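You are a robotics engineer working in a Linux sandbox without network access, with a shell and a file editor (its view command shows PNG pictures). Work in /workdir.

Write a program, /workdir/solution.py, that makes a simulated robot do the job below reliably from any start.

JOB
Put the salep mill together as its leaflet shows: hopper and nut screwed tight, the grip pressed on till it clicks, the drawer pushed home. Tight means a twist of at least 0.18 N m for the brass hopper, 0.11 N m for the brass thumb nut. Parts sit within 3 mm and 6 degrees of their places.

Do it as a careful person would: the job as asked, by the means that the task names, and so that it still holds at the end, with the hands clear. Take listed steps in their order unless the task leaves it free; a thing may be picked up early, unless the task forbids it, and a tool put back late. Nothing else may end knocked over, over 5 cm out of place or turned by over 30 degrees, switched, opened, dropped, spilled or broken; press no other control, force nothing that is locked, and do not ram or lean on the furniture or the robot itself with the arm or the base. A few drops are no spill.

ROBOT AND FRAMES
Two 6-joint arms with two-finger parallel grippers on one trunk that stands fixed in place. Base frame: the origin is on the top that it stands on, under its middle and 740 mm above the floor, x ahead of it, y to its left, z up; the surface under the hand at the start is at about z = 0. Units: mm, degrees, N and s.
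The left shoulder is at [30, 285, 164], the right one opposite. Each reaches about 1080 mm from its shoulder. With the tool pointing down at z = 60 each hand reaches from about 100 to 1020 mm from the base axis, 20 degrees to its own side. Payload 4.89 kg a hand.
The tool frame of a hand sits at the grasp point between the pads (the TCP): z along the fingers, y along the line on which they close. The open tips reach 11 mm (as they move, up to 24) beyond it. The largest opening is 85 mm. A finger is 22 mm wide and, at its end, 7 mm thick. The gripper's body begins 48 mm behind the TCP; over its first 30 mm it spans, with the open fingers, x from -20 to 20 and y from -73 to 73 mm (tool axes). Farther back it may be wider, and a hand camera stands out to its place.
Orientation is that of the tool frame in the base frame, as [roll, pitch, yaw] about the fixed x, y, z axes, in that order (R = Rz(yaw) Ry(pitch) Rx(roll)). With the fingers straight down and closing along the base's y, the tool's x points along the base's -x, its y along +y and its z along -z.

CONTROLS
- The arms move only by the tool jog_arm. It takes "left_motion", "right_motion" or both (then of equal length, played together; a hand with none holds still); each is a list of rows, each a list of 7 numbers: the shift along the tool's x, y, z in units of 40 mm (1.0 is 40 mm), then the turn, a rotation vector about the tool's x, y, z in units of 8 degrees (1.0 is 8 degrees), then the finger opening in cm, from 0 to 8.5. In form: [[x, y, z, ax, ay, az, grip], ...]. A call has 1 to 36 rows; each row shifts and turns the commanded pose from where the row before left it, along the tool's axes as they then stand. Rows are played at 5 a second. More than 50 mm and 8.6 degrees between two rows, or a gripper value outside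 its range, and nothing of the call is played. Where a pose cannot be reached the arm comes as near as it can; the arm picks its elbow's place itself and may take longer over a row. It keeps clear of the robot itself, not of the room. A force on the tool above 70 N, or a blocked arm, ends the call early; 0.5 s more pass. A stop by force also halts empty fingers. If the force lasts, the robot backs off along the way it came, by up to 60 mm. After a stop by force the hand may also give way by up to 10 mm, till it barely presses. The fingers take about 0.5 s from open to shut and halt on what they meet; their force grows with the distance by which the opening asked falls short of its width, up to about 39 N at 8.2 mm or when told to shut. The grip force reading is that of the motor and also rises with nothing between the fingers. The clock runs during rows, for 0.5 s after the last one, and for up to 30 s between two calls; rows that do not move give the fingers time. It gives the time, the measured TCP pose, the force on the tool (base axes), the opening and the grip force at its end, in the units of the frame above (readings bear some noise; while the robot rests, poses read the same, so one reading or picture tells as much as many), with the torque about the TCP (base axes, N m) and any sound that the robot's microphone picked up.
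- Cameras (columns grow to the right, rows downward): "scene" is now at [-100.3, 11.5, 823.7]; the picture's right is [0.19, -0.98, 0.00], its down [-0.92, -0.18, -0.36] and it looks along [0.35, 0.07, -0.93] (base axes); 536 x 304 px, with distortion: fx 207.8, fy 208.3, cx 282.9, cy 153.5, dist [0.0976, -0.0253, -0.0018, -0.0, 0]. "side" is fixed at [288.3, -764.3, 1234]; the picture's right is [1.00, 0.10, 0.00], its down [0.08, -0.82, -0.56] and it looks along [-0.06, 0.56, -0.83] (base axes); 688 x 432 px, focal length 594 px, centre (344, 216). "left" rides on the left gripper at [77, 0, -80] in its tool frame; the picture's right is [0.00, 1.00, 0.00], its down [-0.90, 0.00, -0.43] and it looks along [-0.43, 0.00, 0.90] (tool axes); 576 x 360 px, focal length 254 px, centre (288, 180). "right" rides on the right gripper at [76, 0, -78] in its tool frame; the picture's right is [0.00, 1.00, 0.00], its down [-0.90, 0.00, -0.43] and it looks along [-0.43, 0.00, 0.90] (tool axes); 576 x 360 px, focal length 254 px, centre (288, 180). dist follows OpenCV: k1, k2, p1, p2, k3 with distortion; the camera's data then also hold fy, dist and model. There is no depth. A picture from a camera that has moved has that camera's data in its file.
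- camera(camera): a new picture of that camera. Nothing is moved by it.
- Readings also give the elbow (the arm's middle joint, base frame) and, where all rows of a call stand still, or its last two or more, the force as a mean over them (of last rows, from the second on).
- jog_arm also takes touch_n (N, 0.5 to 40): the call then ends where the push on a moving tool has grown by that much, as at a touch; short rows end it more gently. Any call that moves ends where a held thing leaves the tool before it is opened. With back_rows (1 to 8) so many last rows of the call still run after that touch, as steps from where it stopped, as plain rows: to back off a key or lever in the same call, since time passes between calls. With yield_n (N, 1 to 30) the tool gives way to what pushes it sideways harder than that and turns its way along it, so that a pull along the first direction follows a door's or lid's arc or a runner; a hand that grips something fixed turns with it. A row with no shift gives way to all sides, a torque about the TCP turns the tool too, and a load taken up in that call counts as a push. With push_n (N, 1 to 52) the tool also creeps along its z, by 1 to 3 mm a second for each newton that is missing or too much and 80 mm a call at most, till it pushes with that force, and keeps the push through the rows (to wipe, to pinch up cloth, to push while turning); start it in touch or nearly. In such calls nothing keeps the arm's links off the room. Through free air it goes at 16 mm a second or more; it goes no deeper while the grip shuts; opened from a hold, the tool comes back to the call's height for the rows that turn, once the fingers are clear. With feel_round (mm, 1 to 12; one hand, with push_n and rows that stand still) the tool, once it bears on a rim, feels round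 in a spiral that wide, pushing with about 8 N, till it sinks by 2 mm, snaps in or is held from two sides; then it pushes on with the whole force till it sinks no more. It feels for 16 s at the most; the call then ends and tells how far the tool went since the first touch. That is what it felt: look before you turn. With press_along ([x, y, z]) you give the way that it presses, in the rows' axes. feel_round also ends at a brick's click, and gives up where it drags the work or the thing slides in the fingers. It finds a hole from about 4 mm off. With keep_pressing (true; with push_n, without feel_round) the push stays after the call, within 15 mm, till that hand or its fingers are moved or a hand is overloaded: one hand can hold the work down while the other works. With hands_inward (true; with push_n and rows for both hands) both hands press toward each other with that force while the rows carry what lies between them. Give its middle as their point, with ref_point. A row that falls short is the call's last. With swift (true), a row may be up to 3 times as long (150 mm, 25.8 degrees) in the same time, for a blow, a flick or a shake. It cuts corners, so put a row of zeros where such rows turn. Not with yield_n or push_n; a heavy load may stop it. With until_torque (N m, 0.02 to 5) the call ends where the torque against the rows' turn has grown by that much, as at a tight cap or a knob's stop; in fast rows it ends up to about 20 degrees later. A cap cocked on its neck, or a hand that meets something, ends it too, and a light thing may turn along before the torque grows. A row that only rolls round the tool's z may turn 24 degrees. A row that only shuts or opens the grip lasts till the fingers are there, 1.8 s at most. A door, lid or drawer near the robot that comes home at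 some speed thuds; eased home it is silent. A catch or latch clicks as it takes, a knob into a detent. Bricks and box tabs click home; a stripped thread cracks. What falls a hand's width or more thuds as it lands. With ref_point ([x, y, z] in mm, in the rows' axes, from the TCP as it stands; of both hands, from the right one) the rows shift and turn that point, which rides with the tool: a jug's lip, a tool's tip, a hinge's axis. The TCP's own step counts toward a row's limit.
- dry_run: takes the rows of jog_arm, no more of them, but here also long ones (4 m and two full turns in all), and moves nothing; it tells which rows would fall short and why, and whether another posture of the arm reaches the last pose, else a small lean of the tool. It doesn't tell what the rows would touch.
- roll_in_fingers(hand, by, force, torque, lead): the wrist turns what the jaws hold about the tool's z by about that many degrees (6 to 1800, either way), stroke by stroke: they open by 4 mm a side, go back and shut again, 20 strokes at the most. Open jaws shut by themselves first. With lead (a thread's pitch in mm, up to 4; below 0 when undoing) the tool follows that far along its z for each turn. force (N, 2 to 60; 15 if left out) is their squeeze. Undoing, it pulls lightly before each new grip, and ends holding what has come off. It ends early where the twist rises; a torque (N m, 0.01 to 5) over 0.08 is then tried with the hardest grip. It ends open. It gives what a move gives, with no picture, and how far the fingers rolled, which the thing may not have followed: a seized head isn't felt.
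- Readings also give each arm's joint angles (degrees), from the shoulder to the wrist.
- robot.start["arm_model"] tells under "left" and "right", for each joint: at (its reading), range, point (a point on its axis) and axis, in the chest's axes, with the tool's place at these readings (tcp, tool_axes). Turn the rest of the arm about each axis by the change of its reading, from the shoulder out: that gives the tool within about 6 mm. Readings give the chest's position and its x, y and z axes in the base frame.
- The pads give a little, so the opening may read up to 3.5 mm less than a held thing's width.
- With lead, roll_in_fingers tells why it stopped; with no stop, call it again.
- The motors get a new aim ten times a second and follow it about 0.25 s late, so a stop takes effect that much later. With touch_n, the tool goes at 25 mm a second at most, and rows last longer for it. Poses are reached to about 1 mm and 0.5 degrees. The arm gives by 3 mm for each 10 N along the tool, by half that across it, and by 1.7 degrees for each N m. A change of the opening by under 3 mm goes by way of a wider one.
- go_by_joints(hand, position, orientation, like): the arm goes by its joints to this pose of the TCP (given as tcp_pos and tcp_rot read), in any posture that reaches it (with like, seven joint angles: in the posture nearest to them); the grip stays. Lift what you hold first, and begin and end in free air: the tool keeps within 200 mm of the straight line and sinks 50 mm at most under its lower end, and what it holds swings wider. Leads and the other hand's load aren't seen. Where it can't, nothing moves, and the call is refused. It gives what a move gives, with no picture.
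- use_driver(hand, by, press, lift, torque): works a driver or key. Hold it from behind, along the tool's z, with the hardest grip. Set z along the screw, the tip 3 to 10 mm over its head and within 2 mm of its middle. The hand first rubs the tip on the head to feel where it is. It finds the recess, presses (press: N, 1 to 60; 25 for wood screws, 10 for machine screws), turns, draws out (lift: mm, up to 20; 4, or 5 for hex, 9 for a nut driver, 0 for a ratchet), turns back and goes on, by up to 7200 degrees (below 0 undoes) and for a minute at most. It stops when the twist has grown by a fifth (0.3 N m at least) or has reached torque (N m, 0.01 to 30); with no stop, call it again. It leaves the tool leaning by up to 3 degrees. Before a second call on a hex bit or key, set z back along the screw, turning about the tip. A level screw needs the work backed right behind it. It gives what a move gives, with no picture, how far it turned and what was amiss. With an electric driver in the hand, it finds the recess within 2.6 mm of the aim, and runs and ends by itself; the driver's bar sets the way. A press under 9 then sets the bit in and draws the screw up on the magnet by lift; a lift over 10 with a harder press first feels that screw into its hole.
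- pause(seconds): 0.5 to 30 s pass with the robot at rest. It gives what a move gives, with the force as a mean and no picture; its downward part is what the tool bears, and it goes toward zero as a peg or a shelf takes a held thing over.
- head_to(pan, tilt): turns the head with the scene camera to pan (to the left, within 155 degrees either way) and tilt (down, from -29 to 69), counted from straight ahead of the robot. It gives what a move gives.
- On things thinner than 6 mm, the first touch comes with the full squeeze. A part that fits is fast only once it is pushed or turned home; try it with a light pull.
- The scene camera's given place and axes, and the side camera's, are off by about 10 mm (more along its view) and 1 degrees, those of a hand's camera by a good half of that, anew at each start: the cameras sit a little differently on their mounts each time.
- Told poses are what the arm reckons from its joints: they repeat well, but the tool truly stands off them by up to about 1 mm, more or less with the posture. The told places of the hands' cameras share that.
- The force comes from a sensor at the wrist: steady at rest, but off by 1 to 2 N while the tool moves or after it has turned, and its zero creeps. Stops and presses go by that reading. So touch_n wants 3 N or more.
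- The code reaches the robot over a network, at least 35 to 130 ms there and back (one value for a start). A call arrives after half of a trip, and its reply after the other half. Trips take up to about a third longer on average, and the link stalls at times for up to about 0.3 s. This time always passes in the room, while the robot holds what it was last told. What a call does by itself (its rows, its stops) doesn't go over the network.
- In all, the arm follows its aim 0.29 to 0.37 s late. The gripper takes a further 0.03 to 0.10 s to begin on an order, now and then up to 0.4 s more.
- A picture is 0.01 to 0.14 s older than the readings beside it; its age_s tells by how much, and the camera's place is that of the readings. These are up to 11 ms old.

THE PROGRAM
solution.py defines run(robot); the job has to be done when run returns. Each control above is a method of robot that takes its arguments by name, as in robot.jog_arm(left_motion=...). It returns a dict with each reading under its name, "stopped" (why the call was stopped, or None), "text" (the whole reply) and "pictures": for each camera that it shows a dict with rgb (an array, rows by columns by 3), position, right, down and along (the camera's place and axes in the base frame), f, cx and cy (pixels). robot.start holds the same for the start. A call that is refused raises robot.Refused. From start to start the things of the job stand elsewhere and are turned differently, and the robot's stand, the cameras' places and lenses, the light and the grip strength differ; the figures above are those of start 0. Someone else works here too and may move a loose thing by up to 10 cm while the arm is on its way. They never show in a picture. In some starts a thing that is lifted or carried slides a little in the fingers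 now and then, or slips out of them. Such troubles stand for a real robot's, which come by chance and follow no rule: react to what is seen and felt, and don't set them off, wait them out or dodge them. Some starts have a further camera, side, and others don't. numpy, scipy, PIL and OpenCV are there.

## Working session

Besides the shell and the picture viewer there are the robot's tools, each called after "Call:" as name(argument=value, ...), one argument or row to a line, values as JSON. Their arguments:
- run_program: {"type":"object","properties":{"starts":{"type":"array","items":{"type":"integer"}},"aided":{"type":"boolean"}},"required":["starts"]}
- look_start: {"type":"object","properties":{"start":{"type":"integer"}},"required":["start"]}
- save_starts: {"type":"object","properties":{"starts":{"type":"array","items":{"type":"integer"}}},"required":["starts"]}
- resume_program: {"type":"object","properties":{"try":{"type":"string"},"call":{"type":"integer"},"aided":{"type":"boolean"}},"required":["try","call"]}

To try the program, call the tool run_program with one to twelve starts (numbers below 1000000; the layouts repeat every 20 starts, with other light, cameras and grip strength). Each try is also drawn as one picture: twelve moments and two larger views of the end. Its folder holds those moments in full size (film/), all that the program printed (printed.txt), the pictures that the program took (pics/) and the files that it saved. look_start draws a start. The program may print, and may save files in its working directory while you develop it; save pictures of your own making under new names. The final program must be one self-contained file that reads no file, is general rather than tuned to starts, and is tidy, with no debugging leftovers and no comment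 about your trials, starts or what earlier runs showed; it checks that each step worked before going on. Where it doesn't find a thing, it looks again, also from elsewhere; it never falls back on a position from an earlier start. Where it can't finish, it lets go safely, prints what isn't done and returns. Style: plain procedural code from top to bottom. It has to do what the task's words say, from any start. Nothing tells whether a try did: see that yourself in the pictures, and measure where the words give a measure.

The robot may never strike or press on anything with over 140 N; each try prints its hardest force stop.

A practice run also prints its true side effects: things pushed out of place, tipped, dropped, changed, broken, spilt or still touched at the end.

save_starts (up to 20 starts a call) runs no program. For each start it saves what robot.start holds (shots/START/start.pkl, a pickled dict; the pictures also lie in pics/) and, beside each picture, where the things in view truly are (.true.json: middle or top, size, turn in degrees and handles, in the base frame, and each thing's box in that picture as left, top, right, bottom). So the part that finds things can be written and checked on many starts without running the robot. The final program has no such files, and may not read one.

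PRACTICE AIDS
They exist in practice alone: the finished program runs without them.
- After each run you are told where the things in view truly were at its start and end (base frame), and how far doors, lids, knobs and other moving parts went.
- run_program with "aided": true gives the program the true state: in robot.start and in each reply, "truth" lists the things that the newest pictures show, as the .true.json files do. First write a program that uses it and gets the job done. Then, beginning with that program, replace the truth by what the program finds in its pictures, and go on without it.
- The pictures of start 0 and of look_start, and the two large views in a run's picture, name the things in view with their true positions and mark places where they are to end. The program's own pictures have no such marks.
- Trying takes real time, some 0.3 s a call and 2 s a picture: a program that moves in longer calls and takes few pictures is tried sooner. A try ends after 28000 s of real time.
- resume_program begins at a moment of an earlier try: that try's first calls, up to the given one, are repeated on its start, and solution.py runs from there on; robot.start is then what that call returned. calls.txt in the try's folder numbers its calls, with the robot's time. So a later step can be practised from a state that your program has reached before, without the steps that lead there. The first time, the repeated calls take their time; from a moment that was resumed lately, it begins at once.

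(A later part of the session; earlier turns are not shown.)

```bash
cd /workdir && ls src tmp runs && cat src/a_geom.py src/b_models.py
```

```text
runs:
002_start0
003_start0
004_start0
005_start17
006_start18
007_start17
008_start17
009_start17
010_start17
011_start1
011_start12
011_start13
011_start6
012_start0
012_start10
012_start11
012_start14
012_start15
012_start2
012_start3
012_start4
012_start5
012_start7
012_start8
012_start9
013_start16
013_start17
013_start18
013_start19
014_start17

src:
a_geom.py
b_models.py
base0.py
c_fit.py
d_find.py
dev.py
old_motion.py
test1.py
test2.py
test3.py
test4.py
test5.py
test6.py
test7.py

tmp:
ba.py
cal.pkl
cal.py
col.py
det.py
fd2.py
fitdims.py
front.py
lib.py
log.txt
m.png
mounts.pkl
o1
o2
scene0.png
scene1.png
side0.png
side1.png
sum.py
t1.py
t2.py
u.py
v1.py
v2.py
v3.py
world0.pkl
world1.pkl
world10.pkl
world11.pkl
world12.pkl
world13.pkl
world14.pkl
world15.pkl
world16.pkl
world17.pkl
world18.pkl
world19.pkl
world2.pkl
world3.pkl
world4.pkl
world5.pkl
world6.pkl
world7.pkl
world8.pkl
world9.pkl
import functools

import cv2
import numpy as np
from scipy import ndimage
from scipy.spatial import cKDTree
from scipy.spatial.transform import Rotation

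# ---------------------------------------------------------------- poses (4 x 4 matrices; mm, degrees)

UP = np.array([0.0, 0.0, 1.0])


def shift(x=0.0, y=0.0, z=0.0):
    pose = np.eye(4)
    pose[:3, 3] = x, y, z
    return pose


def turn(x=0.0, y=0.0, z=0.0):
    """The pose of a rotation vector."""
    pose = np.eye(4)
    pose[:3, :3] = cv2.Rodrigues(np.radians(np.array([x, y, z], float)))[0]
    return pose


def inv(pose):
    return np.linalg.inv(pose)


def unit(v):
    v = np.asarray(v, float)
    return v / np.maximum(np.linalg.norm(v, axis=-1, keepdims=True), 1e-9)


def apply(pose, points):
    return np.asarray(points) @ pose[:3, :3].T + pose[:3, 3]


def rotvec(pose):
    return Rotation.from_matrix(pose[:3, :3]).as_rotvec(degrees=True)


def wrap(angle, period=360.0):
    return (angle + period / 2) % period - period / 2


def heading(v):
    return float(np.degrees(np.arctan2(v[1], v[0])))


def tilt(pose):
    return float(np.degrees(np.arccos(np.clip(pose[2, 2], -1, 1))))


def nudged(pose, x, about=(0, 0, 0)):
    """The pose shifted by x[:3] and turned by x[3:6] (outer axes) about one of its own points."""
    centre = apply(pose, about)
    return shift(*(centre + x[:3])) @ turn(*x[3:6]) @ shift(*-centre) @ pose


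# ---------------------------------------------------------------- solids and their outlines

SIDES = 48


def in_polygon(corners, u, v):
    inside = np.zeros(u.shape, bool)
    for (u0, v0), (u1, v1) in zip(corners, np.roll(corners, -1, axis=0)):
        if v0 != v1:
            inside ^= ((v0 > v) != (v1 > v)) & (u < u0 + (v - v0) * (u1 - u0) / (v1 - v0))
    return inside


def arc(radius, first=0.0, last=360.0 - 360.0 / SIDES, count=SIDES):
    angles = np.radians(np.linspace(first, last, count))
    return radius * np.c_[np.cos(angles), np.sin(angles)]


def lathe(stuff, profile, pose=np.eye(4)):
    """A turned solid; the profile lists (radius, height) up the outside and down the inside."""
    profile = np.array(profile, float)
    rings = np.array([np.c_[arc(max(r, 1e-3)), np.full(SIDES, z)] for r, z in profile])
    return dict(stuff=stuff, pose=pose, rings=rings,
                inside=lambda p: in_polygon(profile, np.hypot(p[:, 0], p[:, 1]), p[:, 2]))


def prism(stuff, corners, low, high, pose=np.eye(4)):
    """An outline (counter-clockwise) drawn up from one height to another."""
    corners = np.array(corners, float)
    side = unit(np.roll(corners, -1, axis=0) - corners)
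    inset = corners + 1e-2 * (side + np.roll(side, 1, axis=0)) @ [[0, 1], [-1, 0]]
    rings = np.array([np.c_[c, np.full(len(c), z)]
                      for c, z in ((inset, low), (corners, low), (corners, high), (inset, high))])
    return dict(stuff=stuff, pose=pose, rings=rings, capped=True,
                inside=lambda p: in_polygon(corners, p[:, 0], p[:, 1]) & (p[:, 2] >= low) & (p[:, 2] < high))


def block(stuff, x0, x1, y0, y1, low, high):
    return prism(stuff, [(x0, y0), (x1, y0), (x1, y1), (x0, y1)], low, high)


def edges_of(solid, gap):
    """Points along a solid's edges, each with its direction and the normals of its two faces."""
    a = apply(solid["pose"], solid["rings"])
    b, c = np.roll(a, -1, axis=1), np.roll(a, -1, axis=0)
    normal = unit(np.cross(np.roll(c, -1, axis=1) - a, c - b))
    real = np.ptp(a, axis=1).max(axis=1) > 0.1
    if solid.get("capped"):
        real[[0, -1]] = False
    rows = []
    for i in np.flatnonzero(real):
        walked = 0.0
        for j in range(a.shape[1]):
            length = np.linalg.norm(b[i, j] - a[i, j])
            count = int((walked + length) / gap + 0.37) - int(walked / gap + 0.37)
            walked += length
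            sides = [(b[i, j], normal[i - 1, j], count)]
            if real[(i + 1) % len(real)]:
                sides.append((c[i, j], normal[i, j - 1], int(np.linalg.norm(c[i, j] - a[i, j]) / gap + 0.37)))
            for end, other, count in sides:
                rows += [(a[i, j] + (k + 0.5) / count * (end - a[i, j]), end - a[i, j], normal[i, j], other)
                         for k in range(count)]
    return rows


def shape(solids, gap=1.5, cell=0.5):
    """All that is needed to look for a thing and to keep clear of it."""
    point, along, one, other = map(np.array, zip(*[row for s in solids for row in edges_of(s, gap)]))
    corners = np.vstack([apply(s["pose"], s["rings"].reshape(-1, 3)) for s in solids])
    low, high = corners.min(axis=0), corners.max(axis=0)
    origin = low - 2.5 * cell
    size = np.ceil((high - low) / cell).astype(int) + 6
    stuff = np.zeros(size, np.uint8)
    for s in solids:
        own = apply(s["pose"], s["rings"].reshape(-1, 3))
        span = tuple(slice(int(a), int(b) + 2) for a, b in zip((own.min(axis=0) - origin) / cell,
                                                               (own.max(axis=0) - origin) / cell))
        centres = origin + cell * np.mgrid[span].reshape(3, -1).T
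        stuff[span][s["inside"](apply(inv(s["pose"]), centres)).reshape(stuff[span].shape)] = s["stuff"]
    core = ndimage.binary_erosion(stuff > 0)
    skin = np.argwhere((stuff > 0) & ~core)
    skin = skin[np.unique((skin * cell / (2 * gap)).astype(int), axis=0, return_index=True)[1]]
    return dict(point=point, along=unit(along), one=one, other=other, sharp=(one * other).sum(axis=1) < 0.8,
                core=core, origin=origin, cell=cell, middle=(low + high) / 2,
                radius=np.linalg.norm(corners - (low + high) / 2, axis=1).max(),
                skin=origin + cell * skin, stuff=stuff[tuple(skin.T)])


def hidden(thing, points, eye):
    """Which points the thing hides from the eye (all in its own frame)."""
    start, ray = (points - thing["origin"]) / thing["cell"] + 0.5, unit(eye - points) + 1e-9
    one, other = -start / ray, (thing["core"].shape - start) / ray
    enter, leave = np.maximum(np.minimum(one, other).max(axis=1), 1 / min(thing["cell"], 1)), np.maximum(one, other).min(axis=1)
    near = leave > enter
    if near.any():
        steps = np.minimum(enter[near, None] + np.arange(0, (leave - enter).max(), 2.5), leave[near, None])
        index = [(start[near, k, None] + ray[near, k, None] * steps).astype(np.int32) for k in range(3)]
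        near[near] = thing["core"].ravel()[np.ravel_multi_index(index, thing["core"].shape, mode="clip")].any(axis=1)
    return near


def outline(thing, eye):
    """The numbers of the edge points that show from the eye, and which of them are on a silhouette."""
    ray = eye - thing["point"]
    one, other = (thing["one"] * ray).sum(axis=1) > 0, (thing["other"] * ray).sum(axis=1) > 0
    shown = np.flatnonzero((one != other) | (thing["sharp"] & one))
    shown = shown[~hidden(thing, thing["point"][shown], eye)]
    return shown, (one != other)[shown]


# ---------------------------------------------------------------- the things (origin: on the axis, at the foot)

WALNUT, WOOD, BRASS, STEEL, IRON, PALE = range(1, 7)
HEX = arc(3 ** -0.5, 30, 330, 6)
CRANK_THROW = 72.0
PARTS = ("drawer", "spindle", "ring", "hopper", "cover", "crank", "nut", "grip")
ROUND = ("spindle", "ring", "hopper", "cover", "nut", "grip")


def make_things():
    half_collar = np.vstack([arc(24.25, 13, 167, 22), arc(20.55, 164.6, 15.4, 22)])
    box = [
        block(PALE, -69.6, 69.6, -69.6, 69.6, 0, 21.6),
        prism(WALNUT, [(-49.7, -49.7), (-32, -49.7), (-32, 40), (32, 40), (32, -49.7), (49.7, -49.7),
                       (49.7, 49.7), (-49.7, 49.7)], 21.6, 60),
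        block(WALNUT, -52.55, 52.55, -52.55, 52.55, 60, 69.9),
        block(BRASS, -30, 30, -52.9, -52.55, 62, 69.6),
        prism(IRON, half_collar, 69.9, 80), prism(IRON, -half_collar, 69.9, 80),
        lathe(IRON, [(3.28, 70.3), (8.06, 70.3), (8.06, 70.6), (3.28, 70.6)])]
    drawer = [
        prism(WOOD, [(-28.4, -44.4), (28.4, -44.4), (28.4, 44.4), (-28.4, 44.4), (-28.4, -44.399), (-25.2, -41.199),
                     (-25.2, 41.2), (25.2, 41.2), (25.2, -41.2), (-25.2, -41.2)], 0, 33.6),
        block(WOOD, -25.2, 25.2, -41.2, 41.2, 0, 4),
        lathe(BRASS, [(0, 0), (3.7, 0), (3.7, 10.3), (7.8, 10.3), (7.8, 17.6), (0, 17.6)],
              shift(0, -44.4, 17.2) @ turn(90, 0, 0))]
    spindle = [
        lathe(STEEL, [(0, 0), (2.6, 0), (2.6, 11.8), (14.2, 11.8), (7.7, 29.4), (6, 29.4), (6, 84), (0, 84)]),
        prism(STEEL, 8.05 * HEX, 84, 93), lathe(STEEL, [(0, 93), (2.95, 93), (2.95, 105), (0, 105)])]
    ring = [
        lathe(STEEL, [(15.6, 0), (19.6, 0), (19.6, 20), (10.9, 20), (9.7, 12)]),
        block(STEEL, 19.3, 24, -4.2, 4.2, 4, 9.5), block(STEEL, -24, -19.3, -4.2, 4.2, 4, 9.5)]
    hopper = [lathe(BRASS, [(24.7, 0), (28.85, 0), (28.95, 55), (26.4, 55), (26.4, 42), (12.8, 24), (12.8, 20), (24.7, 20)])]
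    cover = [lathe(BRASS, [(23.5, 0), (25.9, 0), (25.9, 6), (29, 6), (29, 10), (10, 12.7), (10, 21.8), (6.6, 21.8),
                           (6.6, 6), (23.5, 6)])]
    eye = np.vstack([arc(11.05, 30, 389.99, SIDES + 1), 8.45 * arc(3 ** -0.5, 389.99, 30, 7)])
    crank = [
        prism(IRON, eye, 0, 9),
        prism(IRON, np.vstack([[(9.4, 5.7), (9.4, -5.7)], arc(9.1, -141, 141, 36) + [CRANK_THROW, 0]]), 1, 8.7),
        lathe(STEEL, [(0, 8.7), (3.95, 8.7), (3.95, 24.6), (0, 24.6)], shift(CRANK_THROW))]
    nut = [lathe(BRASS, [(0, 8), (3.05, 8), (3.05, 0), (7.4, 0), (7.4, 4.1), (12.85, 4.1), (12.85, 13.2), (7.8, 13.2),
                         (7.05, 17.8), (3.5, 19.8), (0, 20.5)])]
    grip = [lathe(WALNUT, [(0, 16), (3.9, 16), (3.9, 0), (8.9, 0), (9.3, 4), (11.7, 12.8), (11.95, 25.8), (9.05, 31),
                           (0, 32.5)])]
    board = [block(WOOD, -135, 127, -100, 100, 0, 10), block(WOOD, 127, 135, -100, 100, 0, 32)]
    puck = [lathe(WOOD, [(3, 10), (16.5, 10), (16.5, 22), (3, 22)], shift(70, -50))]
    panels = ([(x, x + 100, y, y + 88) for x in (-200, -100, 0, 100) for y in (99, 187)]
              + [(-200, -100, 11, 99), (-100, 50, 11, 99), (50, 200, 11, 99)])
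    sheet = ([block(PALE, -210, 210, 0, 304, -12, -0.2), block(WALNUT, 93, 147, 21, 75, -4, 0.2)]
             + [block(PALE, *panel, -0.2, 0) for panel in panels])
    leaflet = [dict(solid, pose=shift(-96, 0, 2) @ turn(0, 0, -90) @ turn(60, 0, 0)) for solid in sheet]
    things = {name: shape(solids) for name, solids in dict(
        drawer=drawer, spindle=spindle, ring=ring, hopper=hopper, cover=cover, crank=crank, nut=nut, grip=grip).items()}
    things["box"] = shape(box, 2.0, 1.0)
    things["left board"], things["right board"] = shape(board + puck, 3.0, 1.0), shape(board, 3.0, 1.0)
    things["leaflet"] = shape(leaflet, 8.0, 2.5)
    things["pad"] = shape([block(STEEL, -10.9, 10.9, 0, 4, -37.4, -0.1)])
    things["finger"] = shape([block(IRON, -12, 12, -1, 14, -39, 1), block(IRON, -20, 20, -1, 40, -70, -26)], 6.0, 1.5)
    return things


THINGS = make_things()


def tip_reach(opening):
    """How far the finger tips stand out beyond the TCP."""
    return 11 + 57.15 * (np.sqrt(1 - (opening / 114.3 - 0.095) ** 2) - 0.761)


def pad_poses(opening):
    return [turn(0, 0, side) @ shift(0, opening / 2, tip_reach(opening)) for side in (0, 180)]
```

```bash
cd /workdir && cat src/c_fit.py src/d_find.py
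```

```text
# ---------------------------------------------------------------- fitting outlines to the hand cameras' pictures

HANDS = ("left", "right")
NOMINAL_MOUNT = shift(77, 0, -80) @ turn(0, -25.52, 0) @ turn(0, 0, 90)
OPPONENT = np.array([[1 / 3, 1.5, 0], [1 / 3, -1.5, 1], [1 / 3, 0, -1]], np.float32)
mounts = {hand: NOMINAL_MOUNT for hand in HANDS}


def camera_pose(view):
    return view["tool"] @ mounts[view["hand"]]


def project(view, in_camera, points):
    q = apply(in_camera, points)
    return q[..., :2] / np.maximum(q[..., 2:], 1.0) * view["f"] + view["centre"]


def sample(image, uv, how=cv2.INTER_LINEAR):
    uv = uv.astype(np.float32)
    return cv2.remap(image, uv[..., 0], uv[..., 1], how, borderMode=cv2.BORDER_REPLICATE)


def in_sight(view, in_camera, points, blockers):
    """Which points lie in the picture with no blocker (thing, pose in the camera's frame) before them."""
    uv = project(view, in_camera, points)
    free = (uv > 3).all(axis=1) & (uv < np.array(view["image"].shape[1::-1]) - 4).all(axis=1)
    for thing, pose in blockers:
        back = inv(pose)
        free[free] = ~hidden(thing, apply(back @ in_camera, points[free]), back[:3, 3])
    return free


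def blockers_of(view, others=()):
    """The fingers, what they hold and the given (name, pose) things, as the camera sees them."""
    in_tool = [("finger", pose) for pose in pad_poses(view["opening"])] + view["held"]
    return ([(THINGS[name], inv(mounts[view["hand"]]) @ pose) for name, pose in in_tool]
            + [(THINGS[name], inv(camera_pose(view)) @ pose) for name, pose in others])


def edge_normals(view, in_camera, thing, shown):
    uv = project(view, in_camera, thing["point"][shown])
    ahead = project(view, in_camera, thing["point"][shown] + 0.01 * thing["along"][shown])
    return uv, unit((ahead - uv)[:, ::-1] * [1, -1])


def nearest_edges(view, uv, normal, reach):
    """For each point: how many pixels off along its normal the likeliest edge is, and how plain it is (0 to 1)."""
    steps = np.arange(-reach - 1, reach + 1.01, 0.5)
    line = uv[:, None] + steps[:, None] * normal[:, None]
    across = (normal[:, ::-1] * [1, -1])[:, None]
    colours = sum(sample(view["image"], line + k * across, cv2.INTER_CUBIC) for k in (-1, 0, 1))
    slope = np.linalg.norm((colours[:, 2:] - colours[:, :-2]) / colours.mean(axis=1, keepdims=True) @ OPPONENT, axis=2)
    slope = ndimage.gaussian_filter1d(slope, 0.8, axis=1)
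    before, here, after = slope[:, :-2], slope[:, 1:-1], slope[:, 2:]
    plain = ((here >= before) & (here > after)) * here ** 2 / (here ** 2 + 0.05 ** 2)
    offset = steps[2:-2] + 0.25 * (before - after) / np.minimum(before - 2 * here + after, -1e-9)
    best = np.arange(len(uv)), (plain * np.sqrt(here) * np.exp(-2 * (steps[2:-2] / reach) ** 2)).argmax(axis=1)
    return np.where(plain[best] > 0, offset[best], 0), plain[best]


def align(sights, spread, reaches):
    """Find the numbers x, expected within +-spread, that lay outlines on the pictures' edges.

    A sight is (thing, view, blockers, place); place(x) is the thing's pose in the camera's frame.
    Returns x and, for each sight, the share of its outline that met an edge and its number of points.
    """
    x, stiffness = np.zeros(len(spread)), 4 / np.square(spread)
    shown, result = [None] * len(sights), np.zeros((len(sights), 2))
    for k, reach in enumerate(reaches):
        rows = []
        for i, (thing, view, blockers, place) in enumerate(sights):
            pose = place(x)
            if k in (0, len(reaches) // 2):
                shown[i] = outline(thing, inv(pose)[:3, 3])[0]
                shown[i] = shown[i][in_sight(view, pose, thing["point"][shown[i]], blockers)]
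            if len(shown[i]) < 5:
                result[i] = 0
                continue
            uv, normal = edge_normals(view, pose, thing, shown[i])
            offset, plain = nearest_edges(view, uv, normal, reach)
            slopes = [((project(view, place(x + step), thing["point"][shown[i]]) - uv) * normal).sum(axis=1) * 1e3
                      for step in 1e-3 * np.eye(len(x))]
            rows.append(np.column_stack(slopes + [offset, plain]))
            result[i] = np.mean(plain * np.exp(-(offset / 0.9) ** 2)), len(plain)
        if not rows:
            break
        rows = np.vstack(rows)
        slopes, offset, plain = rows[:, :-2], rows[:, -2], rows[:, -1]
        step = np.zeros(len(x))
        for _ in range(5):
            weight = plain / (1 + ((offset - slopes @ step) / max(0.4, reach / 4)) ** 2)
            step = np.linalg.solve(slopes.T @ (slopes * weight[:, None]) + np.diag(stiffness),
                                   slopes.T @ (weight * offset) - stiffness * x)
        x = x + step
    return x, result


def fit(name, pose, views, spread, reaches=(6, 4, 3, 2, 2), others=()):
    """Refine a thing's pose (spread: of its shift and turn, base axes). Returns it and how well it fits."""
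    thing = THINGS[name]
    sights = [(thing, view, blockers_of(view, others),
               lambda x, back=inv(camera_pose(view)): back @ nudged(pose, x, thing["middle"])) for view in views]
    x, result = align(sights, spread, reaches)
    return nudged(pose, x, thing["middle"]), result[:, 0] @ result[:, 1] / (result[:, 1].sum() + 5)


def fit_mount(hand, box, views, reaches):
    """Refine how the camera sits on the hand, from the box seen from several sides. Returns the box and its fits."""
    old = mounts[hand]

    def mount(x):
        return old @ shift(*x[:3]) @ turn(*x[3:6])

    sights = [(THINGS["box"], view, blockers_of(view),
               lambda x, tool=view["tool"]: inv(tool @ mount(x)) @ nudged(box, x[6:])) for view in views]
    x, result = align(sights, [3, 3, 5, 0.5, 0.5, 0.5, 10, 10, 0.01, 0.01, 0.01, 5], reaches)
    mounts[hand] = mount(x)
    return nudged(box, x[6:]), result[:, 0]


# ---------------------------------------------------------------- finding things in the pictures

DIRECTIONS = 12
SHADES = {  # ranges of brightness, warmth and redness, against the white of the table
    WALNUT: [(-2.0, -0.6), (0.12, 0.8), (0.035, 0.3)], WOOD: [(-1.4, 0.1), (0.38, 0.82), (-0.06, 0.06)],
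    BRASS: [(-2.0, 1.0), (0.8, 4.0), (-1.0, -0.02)], STEEL: [(-1.4, -0.2), (-0.2, 0.42), (-0.06, 0.05)],
    IRON: [(-4.0, -0.75), (-0.3, 0.18), (-0.1, 0.06)], PALE: [(-0.8, 1.0), (-0.12, 0.16), (-0.05, 0.04)]}


def clues(view, shrink=1):
    """Two stacks of maps: how plainly an edge of each direction passes by, and how much a pixel is of each stuff."""
    if shrink not in view["clues"]:
        small = cv2.resize(view["image"], None, fx=1 / shrink, fy=1 / shrink, interpolation=cv2.INTER_AREA)
        tones = np.log(cv2.GaussianBlur(small, (0, 0), 0.9 if shrink == 1 else 0.6))
        du, dv = (cv2.Sobel(tones @ OPPONENT, -1, k, 1 - k) / 8 for k in (1, 0))
        uu, uv, vv = ((a * b).sum(axis=2) for a, b in ((du, du), (du, dv), (dv, dv)))
        power, angle = np.hypot(uu - vv, 2 * uv), np.arctan2(2 * uv, uu - vv)
        plain = power / (power + 0.02 ** 2) * (power / (cv2.dilate(power, np.ones((3, 3))) + 1e-9))
        edges = [cv2.GaussianBlur(cv2.dilate(plain * np.exp(3.5 * (np.cos(angle - 2 * np.pi * k / DIRECTIONS) - 1)),
                                             np.ones((3, 3))), (0, 0), 1.0) for k in range(DIRECTIONS)]
        pixels = tones[::3, ::3].reshape(-1, 3)
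        tones -= np.median(pixels[pixels[:, 2] >= np.percentile(pixels[:, 2], 85)], axis=0)
        tones = tones @ np.array([[0, 1, 0.64], [1, 0, -1], [0, -1, 0.36]], np.float32)
        stuffs = [np.clip(np.minimum(tones - low, high - tones) / [0.4, 0.14, 0.04] + 0.5, 0, 1).prod(axis=2)
                  for low, high in (np.transpose(SHADES[stuff]) for stuff in sorted(SHADES))]
        view["clues"][shrink] = (np.array([e - cv2.blur(e, (25, 25)) for e in edges], np.float16),
                                 np.array(stuffs, np.float16))
    return view["clues"][shrink]


def open_blocks(view):
    """Which blocks of 8 x 8 pixels the fingers and what they hold leave free."""
    if "open" not in view:
        v, u = np.mgrid[4:view["image"].shape[0]:8, 4:view["image"].shape[1]:8]
        far = 400 * np.c_[(np.c_[u.ravel(), v.ravel()] - 0.5 - view["centre"]) / view["f"], np.ones(u.size)]
        free = in_sight(view, np.eye(4), far, blockers_of(view)).reshape(u.shape)
        view["open"] = ndimage.binary_erosion(free, border_value=1)
    return view["open"]


def read_maps(view, maps, layers, points):
    """What the maps hold where points (camera's frame) show, and whether they do."""
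    rows, columns = view["image"].shape[:2]
    u, v = ((points[..., k] / np.maximum(points[..., 2], 1) * view["f"] + float(view["centre"][k] + 0.5)).astype(np.int32)
            for k in (0, 1))
    shown = (u >= 0) & (u < columns) & (v >= 0) & (v < rows)
    u, v, shrink = u * shown, v * shown, rows // maps.shape[1]
    shown &= open_blocks(view)[v >> 3, u >> 3]
    return maps[layers, v // shrink, u // shrink].astype(np.float32) * shown, shown


def thinned(items, count):
    return items[np.linspace(0, len(items) - 1, count).astype(int)]


@functools.lru_cache(maxsize=None)
def sketch(name, direction):
    """The numbers of a few edge points and skin points that show from a direction."""
    thing, eye = THINGS[name], THINGS[name]["middle"] + 350 * unit(direction)
    skin = np.random.default_rng(0).permutation(len(thing["skin"]))[:120]
    return thinned(outline(thing, eye)[0], 64), thinned(skin[~hidden(thing, thing["skin"][skin], eye)], 24)


def best_views(views, points, others, count=4):
    """The views that show most of some points, and from nearest by."""
    worth = [in_sight(view, inv(camera_pose(view)), points, blockers_of(view, others)).mean()
             / (300 + np.linalg.norm(camera_pose(view)[:3, 3] - points[0])) for view in views]
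    return [views[k] for k in np.argsort(worth)[::-1][:count] if worth[k] > 0]


def likeness(name, stances, spots, views, others):
    """How much the pictures look like the thing, for each stance (rows) shifted to each of some near spots."""
    thing, sums = THINGS[name], np.zeros((4, len(stances), len(spots)))
    middles = spots + apply(stances[0], thing["middle"])
    for view in best_views(views, thinned(spots, 20) + apply(stances[0], thinned(thing["skin"], 20)), others):
        back = inv(camera_pose(view))
        free = in_sight(view, back, middles, blockers_of(view, others)) | (thing["radius"] > 100)
        if not free.any():
            continue
        poses = back @ shift(*spots.mean(axis=0)) @ stances
        ways = np.rint(4 * unit(inv(poses)[:, :3, 3] - thing["middle"])).astype(int)
        lines, dots = map(np.array, zip(*[sketch(name, tuple(way)) for way in ways]))
        point, along, skin = (p @ poses[:, :3, :3].transpose(0, 2, 1)
                              for p in (thing["point"][lines], thing["along"][lines], thing["skin"][dots]))
        normal = np.cross(point + poses[:, None, :3, 3], along)
        layer = np.rint(np.arctan2(normal[..., 1], normal[..., 0]) / np.pi * DIRECTIONS).astype(np.int32) % DIRECTIONS
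        moved = poses[:, None, None, :3, 3] + ((spots[free] - spots.mean(axis=0)) @ back[:3, :3].T)[:, None]
        pixel = np.linalg.norm(apply(poses[0], thing["middle"])) / view["f"]
        maps = clues(view, int(np.clip(round((2.4 if thing["radius"] > 100 else 1.6) / pixel), 1, 4)))
        for k, (layers, p) in enumerate(((layer, point), (thing["stuff"][dots].astype(np.int32) - 1, skin))):
            found = read_maps(view, maps[k], layers[:, None], p[:, None].astype(np.float32) + moved.astype(np.float32))
            sums[2 * k:2 * k + 2, :, free] += np.mean(found, axis=3)
    return sums[0] / (sums[1] + 0.3) * (0.25 + sums[2] / (sums[3] + 0.1))


def likely_spots(name, height, views, near, pitch):
    """The spots of the table round which the pictures show the thing's main colour at a height."""
    thing, spots = THINGS[name], np.moveaxis(np.mgrid[0:680:pitch, -520:580:pitch, 0:1][..., 0], 0, -1).astype(float)
    stuff = int(np.bincount(thing["stuff"][thing["skin"][:, 2] > 0.6 * thing["middle"][2]]).argmax())
    share, count = np.sum([read_maps(view, clues(view)[1], stuff - 1, apply(inv(camera_pose(view)), spots + height * UP))
                           for view in views], axis=0)
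    likely = ndimage.maximum_filter(share > 0.42 * count + 0.05, 1 + 2 * int(np.ceil(0.22 * min(thing["radius"], 110) / pitch)))
    if near is not None:
        likely &= np.linalg.norm(spots[..., :2] - near[0][:2], axis=-1) < near[1]
    return spots[likely]


def guesses(name, stances, views, others, near=None, count=5):
    """The likeliest poses of a thing, by a sweep of its stances over the table (or near a point)."""
    large = THINGS[name]["radius"] > 100
    stances = np.array(stances)
    spots = likely_spots(name, apply(stances[0], THINGS[name]["middle"])[2] + 4, views, near, 6 if large else 4)
    spots = spots if large else np.vstack([spots, spots + 10 * UP])
    tiles = (spots[:, :2] // 90) @ [1, 100]
    found = []
    for tile in np.unique(tiles):
        here = spots[tiles == tile]
        scores = likeness(name, stances, here, views, others)
        for _ in range(3):
            stance, spot = np.unravel_index(scores.argmax(), scores.shape)
            found.append((scores[stance, spot], shift(*here[spot]) @ stances[stance]))
            alike = np.abs(stances[:, :3, :3] - stances[stance, :3, :3]).max(axis=(1, 2)) < 0.6
            scores[np.ix_(alike, np.linalg.norm(here - here[spot], axis=1) < 18)] = -1
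    found.sort(key=lambda guess: -guess[0])
    return [pose for score, pose in found[:count] if score > 0.7 * found[0][0] > 0]


def stances_of(name, leans):
    """The thing resting on the table with its middle over the origin: in the given leans and every heading."""
    thing, poses = THINGS[name], []
    for lean in leans:
        lowest = apply(turn(*lean), thing["point"])[:, 2].min()
        if thing["radius"] > 150:
            yaws = range(-30, 31, 3)
        elif name == "box":
            yaws = range(0, 90, 6)
        else:
            yaws = [0] if name in ROUND and abs(turn(*lean)[2, 2]) > 0.99 else range(0, 360, 10)
        poses += [turn(0, 0, yaw) @ shift(*-apply(turn(*lean), thing["middle"])[:2], -lowest) @ turn(*lean) for yaw in yaws]
    return poses


def colour_match(name, pose, views, others):
    """The share of the thing's visible skin that has its colour in the pictures."""
    thing, sums = THINGS[name], np.zeros(2)
    for view in views:
        in_camera = inv(camera_pose(view)) @ pose
        dots = sketch(name, tuple(np.rint(4 * unit(inv(in_camera)[:3, 3] - thing["middle"])).astype(int)))[1]
        dots = dots[in_sight(view, in_camera, thing["skin"][dots], blockers_of(view, others))]
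        sums += np.sum(read_maps(view, clues(view)[1], thing["stuff"][dots].astype(int) - 1,
                                 apply(in_camera, thing["skin"][dots])), axis=1)
    return sums[0] / (sums[1] + 1)


# ---------------------------------------------------------------- where things are

world = {}      # name -> pose of each thing that is in no hand
BOARDS = ("left board", "right board")
UPRIGHT, OVERTURNED = [(0, 0, 0)], [(0, 90, 0), (180, 0, 0)]
FALLEN = dict(drawer=OVERTURNED + [(-90, 0, 0)], spindle=[(0, 96.5, 0)], ring=[(90, 0, 0), (180, 0, 0)],
              hopper=OVERTURNED, cover=[(180, 0, 0), (0, 148, 0)], crank=[(100, 0, 0), (-100, 0, 0)],
              nut=[(0, 90, 0), (0, 141, 0)], grip=[(0, 90, 0)])
SURE = 0.52     # a match this good ends a search
FLAT, LEANING = [4, 4, 0.05, 0.05, 0.05, 8], [4, 4, 4, 8, 8, 8]


def around(*but):
    return [(name, pose) for name, pose in world.items() if name not in but]


def ground(points):
    """The height of the table or of a board under each point."""
    on_board = [(np.abs(apply(inv(world[name]), points)[..., :2]) < [135, 100]).all(axis=-1) for name in BOARDS if name in world]
    return 10.0 * np.any(on_board + [np.zeros(np.shape(points)[:-1], bool)], axis=0)


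def overlaps(name, pose, others):
    """Whether the thing would stand within one of the others."""
    points = apply(pose, thinned(THINGS[name]["skin"], 80))
    for other, place in others:
        if other in PARTS + ("box",):
            local = apply(inv(place), points) - THINGS[other]["middle"]
            half = np.ptp(THINGS[other]["skin"], axis=0) / 2
            within = (np.abs(local) < half).all(axis=1) & ((other not in ROUND) | (np.hypot(*local.T[:2]) < half[1]))
            if within.mean() > 0.15:
                return True
    return "leaflet" in dict(others) and (np.abs(apply(inv(world["leaflet"]), points)[:, :2]) < [90, 205]).all(axis=1).any()


def settle_guess(name, guess, views, others):
    """Fit a guess both as resting flat and, where it lies across a board's edge, as leaning."""
    thing = THINGS[name]
    distance = min(np.linalg.norm(camera_pose(view)[:3, 3] - apply(guess, thing["middle"])) for view in views)
    reaches = (8, 6, 4, 3, 2, 2) if distance < 260 or thing["radius"] > 100 else (5, 4, 3, 2, 2)
    if name not in PARTS:
        return fit(name, guess, views, FLAT, reaches, others)
    points = apply(guess, thing["point"])
    flat = shift(z=ground(points.mean(axis=0)) - points[:, 2].min()) @ guess
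    pose, score = fit(name, flat, views, FLAT, reaches, others)
    if np.ptp(ground(1.25 * points - 0.25 * points.mean(axis=0))) > 0 or tilt(guess) > 1:
        leaning, better = fit(name, fit(name, guess, views, LEANING, reaches, others)[0], views, LEANING, reaches[1:], others)
        if better > score + 0.03:
            return leaning, better
    return pose, score


def locate(name, views, near=None, fallen=True):
    """Search the pictures for a thing. Returns its likeliest pose and how well that matches."""
    best, others = (None, 0.0), around(name)
    for lean in UPRIGHT + FALLEN.get(name, []) * fallen:
        if best[1] > SURE:
            break
        for guess in guesses(name, stances_of(name, [lean]), views, others, near):
            near_views = best_views(views, apply(guess, thinned(THINGS[name]["skin"], 30)), others)
            if near_views and not overlaps(name, guess, others):
                pose, score = settle_guess(name, guess, near_views, others)
                score *= 0.6 + 0.4 * min(1.0, colour_match(name, pose, near_views, others) / 0.55)
                if score > best[1] + 0.03 * any(lean):
                    best = pose, score
    return best
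```

```bash
cd /workdir && cat src/old_motion.py src/dev.py tmp/lib.py tmp/u.py
```

```text
# ---------------------------------------------------------------- moving the hands

DOWN = np.diag([-1.0, 1.0, -1.0, 1.0])
link = {}       # the robot and its latest readings
aims = {}       # hand -> the pose that it was last told to take
jaws = {}       # hand -> the opening that it was last told to take
held = {}       # hand -> (name, pose in the tool's frame) of what it holds


def tool_pose(hand):
    pose = shift(*link["readings"][hand + "_tcp_pos"])
    pose[:3, :3] = Rotation.from_euler("xyz", link["readings"][hand + "_tcp_rot"], degrees=True).as_matrix()
    return pose


def opening_of(hand):
    return link["readings"][hand + "_opening"]


def force_on(hand):
    return np.array(link["readings"][hand + "_ft_force"], float)


def rows_between(start, goal, opening, pace=36.0, spin=8.0):
    """Rows of jog_arm for a straight move, at most pace mm and spin degrees each."""
    way, twist = goal[:3, 3] - start[:3, 3], rotvec(inv(start) @ goal)
    count = max(1, int(np.ceil(max(np.linalg.norm(way) / pace, np.linalg.norm(twist) / spin))))
    return [[*((start @ turn(*twist * k / count))[:3, :3].T @ way / count / 40).tolist(),
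             *(twist / count / 8).tolist(), float(opening) / 10] for k in range(count)]


def still_rows(hand, count):
    return [[0, 0, 0, 0, 0, 0, float(jaws[hand]) / 10]] * count


def jog(hand, rows, **options):
    """Play rows; returns why they were cut short, or None."""
    for first in range(0, len(rows), 36):
        link["readings"] = link["robot"].jog_arm(**{hand + "_motion": rows[first:first + 36]}, **options)
        if link["readings"]["stopped"]:
            break
    return link["readings"]["stopped"]


def move(hand, *goals, pace=36.0, rest=0, **options):
    """Go straight through the given poses; returns why the hand stopped short, or None."""
    rows = []
    for start, goal in zip((aims[hand],) + goals, goals):
        rows += rows_between(start, goal, jaws[hand], pace)
    stopped = jog(hand, rows + still_rows(hand, rest), **options)
    off = inv(goals[-1]) @ tool_pose(hand)
    if stopped or np.linalg.norm(off[:3, 3]) > 2.5 or np.linalg.norm(rotvec(off)) > 1.5:
        aims[hand] = tool_pose(hand)
    else:
        aims[hand] = goals[-1] @ shift(*0.4 * off[:3, 3]) @ turn(*0.4 * rotvec(off))
    return stopped


def settle(hand, goal, point=(0, 0, 0), within=0.3):
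    """Bring a point of the tool (its own frame) sideways to where it is at the goal, through the joints' play."""
    for attempt in range(8):
        miss = apply(tool_pose(hand), point) - apply(goal, point)
        if np.linalg.norm(miss[:2]) < within + 0.03 * attempt and abs(miss[2]) < 1.0:
            return
        aims[hand] = shift(*0.3 * np.clip(miss, -1, 1)) @ aims[hand]
        move(hand, goal, rest=1)


def set_jaws(hand, opening):
    jaws[hand] = float(np.clip(opening, 0, 85))
    jog(hand, still_rows(hand, 3))


def look(hand):
    picture = link["robot"].camera(camera=hand)["pictures"][hand]
    return dict(hand=hand, tool=tool_pose(hand), opening=opening_of(hand), held=[held[hand]] if hand in held else [],
                image=picture["rgb"].astype(np.float32) + 12, f=picture["f"],
                centre=np.array([picture["cx"], picture["cy"]]) - 0.5)


# ================================================================ development only
import pickle
NAMES={'box':'mill box','spindle':'burr spindle','ring':'ring burr','hopper':'brass hopper','cover':'hopper cover','nut':'brass thumb nut','grip':'wooden grip','crank':'mill crank','drawer':'powder drawer'}
CENTRE={'box':(0,0,40),'spindle':(0,0,53),'ring':(0,0,10),'hopper':(0,0,27.5),'cover':(0,0,11),'nut':(0,0,10.25),'grip':(0,0,16.25),'crank':(35,0,12.5),'drawer':(0,-9,17)}
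TRUTH={}
VIEWS=[]
LOG=open('log.txt','w')
class Spy:
    def __init__(self,robot):
        self.robot=robot;self.start=robot.start;self.Refused=robot.Refused;self.n=0;self.note(robot.start)
    def note(self,r):
        for t in r.get('truth') or []: TRUTH[t['name']]=t
    def __getattr__(self,name):
        def call(**kw):
            self.n+=1
            r=getattr(self.robot,name)(**kw);self.note(r)
            h=kw.get('hand') or ('left' if 'left_motion' in kw else 'right')
            opts={k:(len(v) if k.endswith('motion') else v) for k,v in kw.items()}
            extra=[l for l in r['text'].split('\n') if not l.startswith(('left_','right_','left joints','right joints','chest','head','time_s','taken'))]
            print(self.n,name,opts,r.get('time_s'),*[r.get(h+k,'') for k in('_tcp_pos','_tcp_rot','_ft_force','_wrist_torque','_opening','_finger_force')],extra or '',file=LOG,flush=True)
            if name=='camera': self.pic=r
            return r
        return call
_look=look
def look(hand):
    v=_look(hand)
    import traceback
    VIEWS.append({**{k:x for k,x in v.items() if k in('hand','tool','opening','held','f','centre')},'rgb':link['robot'].pic['pictures'][hand]['rgb'],'truth':dict(TRUTH),'call':link['robot'].n,'mount':mounts[hand],'by':[f.name for f in traceback.extract_stack()[-5:-1]]})
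    return v
def say(*a):
    print(*a);print('#',*a,file=LOG,flush=True)
def dump(): pickle.dump(VIEWS,open('views.pkl','wb'))
def true_pose(n):
    t=TRUTH[NAMES[n]]
    return shift(*t['centre'])@turn(0,0,t['yaw'])@shift(*-np.array(CENTRE[n],float))
def brief(T): return f'{np.round(T[:3,3],1).tolist()} yaw {heading(T[:3,0]):.1f} tilt {tilt(T):.1f}'
def tell(n):
    t=TRUTH.get(NAMES[n]);return t and f"true {n} {t['centre']} yaw {t['yaw']} tilt {t['tilt']} z {t['foot_top_z']}"
import sys,os;sys.path.insert(0,'/workdir/tmp')
from u import *
for f in sorted(glob.glob('/workdir/src/[a-k]_*.py')): exec(compile(open(f).read(),f,'exec'))
NAMES={'box':'mill box','spindle':'burr spindle','ring':'ring burr','hopper':'brass hopper','cover':'hopper cover','nut':'brass thumb nut','grip':'wooden grip','crank':'mill crank','drawer':'powder drawer','leaflet':'mill leaflet','left board':'burr board','right board':'crank board'}
CENTRE={'box':(0,0,40),'spindle':(0,0,53),'ring':(0,0,10),'hopper':(0,0,27.5),'cover':(0,0,11),'nut':(0,0,10.25),'grip':(0,0,16.25),'crank':(35,0,12.5),'drawer':(0,-9,17),'leaflet':(0,0,133),'left board':(0,0,16),'right board':(0,0,16)}
def tp(truth,n):
    t=truth[NAMES[n]]
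    return shift(*t['centre'])@turn(0,0,t['yaw']+(90 if n=='leaflet' or 'board' in n else 0))@shift(*-np.array(CENTRE[n],float))
def brief(T): return f'{np.round(T[:3,3],1).tolist()} yaw {heading(T[:3,0]):.1f} tilt {tilt(T):.1f}'
def rectify(v,P,u0,u1,w0,w1,k=2,grid=20):
    U,W=np.meshgrid(np.arange(u0,u1,1/k),np.arange(w0,w1,1/k))
    im=np.ascontiguousarray(sample(v['rgb'],project(v,inv(camera_pose(v))@P,np.dstack([U,W,0*U])),cv2.INTER_CUBIC))
    if grid:
      for a in range(int(np.ceil(u0/grid))*grid,u1,grid):
        for b in range(int(np.ceil(w0/grid))*grid,w1,grid): cv2.drawMarker(im,(int((a-u0)*k),int((b-w0)*k)),(255,0,0) if a and b else (0,255,255),cv2.MARKER_CROSS,4)
    return im
import pickle,numpy as np,cv2,glob,json
from PIL import Image
def montage(ims,cols,fn='/workdir/tmp/m.png',labels=None):
    H=max(i.shape[0] for i in ims);W=max(i.shape[1] for i in ims)
    rows=-(-len(ims)//cols)
    o=np.zeros((H*rows,W*cols,3),np.uint8)
    for k,i in enumerate(ims):
        if i.ndim==2: i=np.dstack([i]*3)
        o[k//cols*H:k//cols*H+i.shape[0],k%cols*W:k%cols*W+i.shape[1]]=i
        if labels: cv2.putText(o,str(labels[k]),(k%cols*W+3,k//cols*H+13),0,0.45,(0,255,255),1,cv2.LINE_AA)
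    Image.fromarray(o).save(fn)
def load(run,start='*'):
    f=glob.glob(f'/workdir/runs/{run:03d}_start{start}/**/views.pkl',recursive=True)[0]
    V=pickle.load(open(f,'rb'))
    for v in V: v['image']=v['rgb'].astype(np.float32)+12;v['clues']={}
    return V
def survey_views(s):
    for r in (11,12,13):
        if glob.glob(f'/workdir/runs/{r:03d}_start{s}'): return load(r,s)
```

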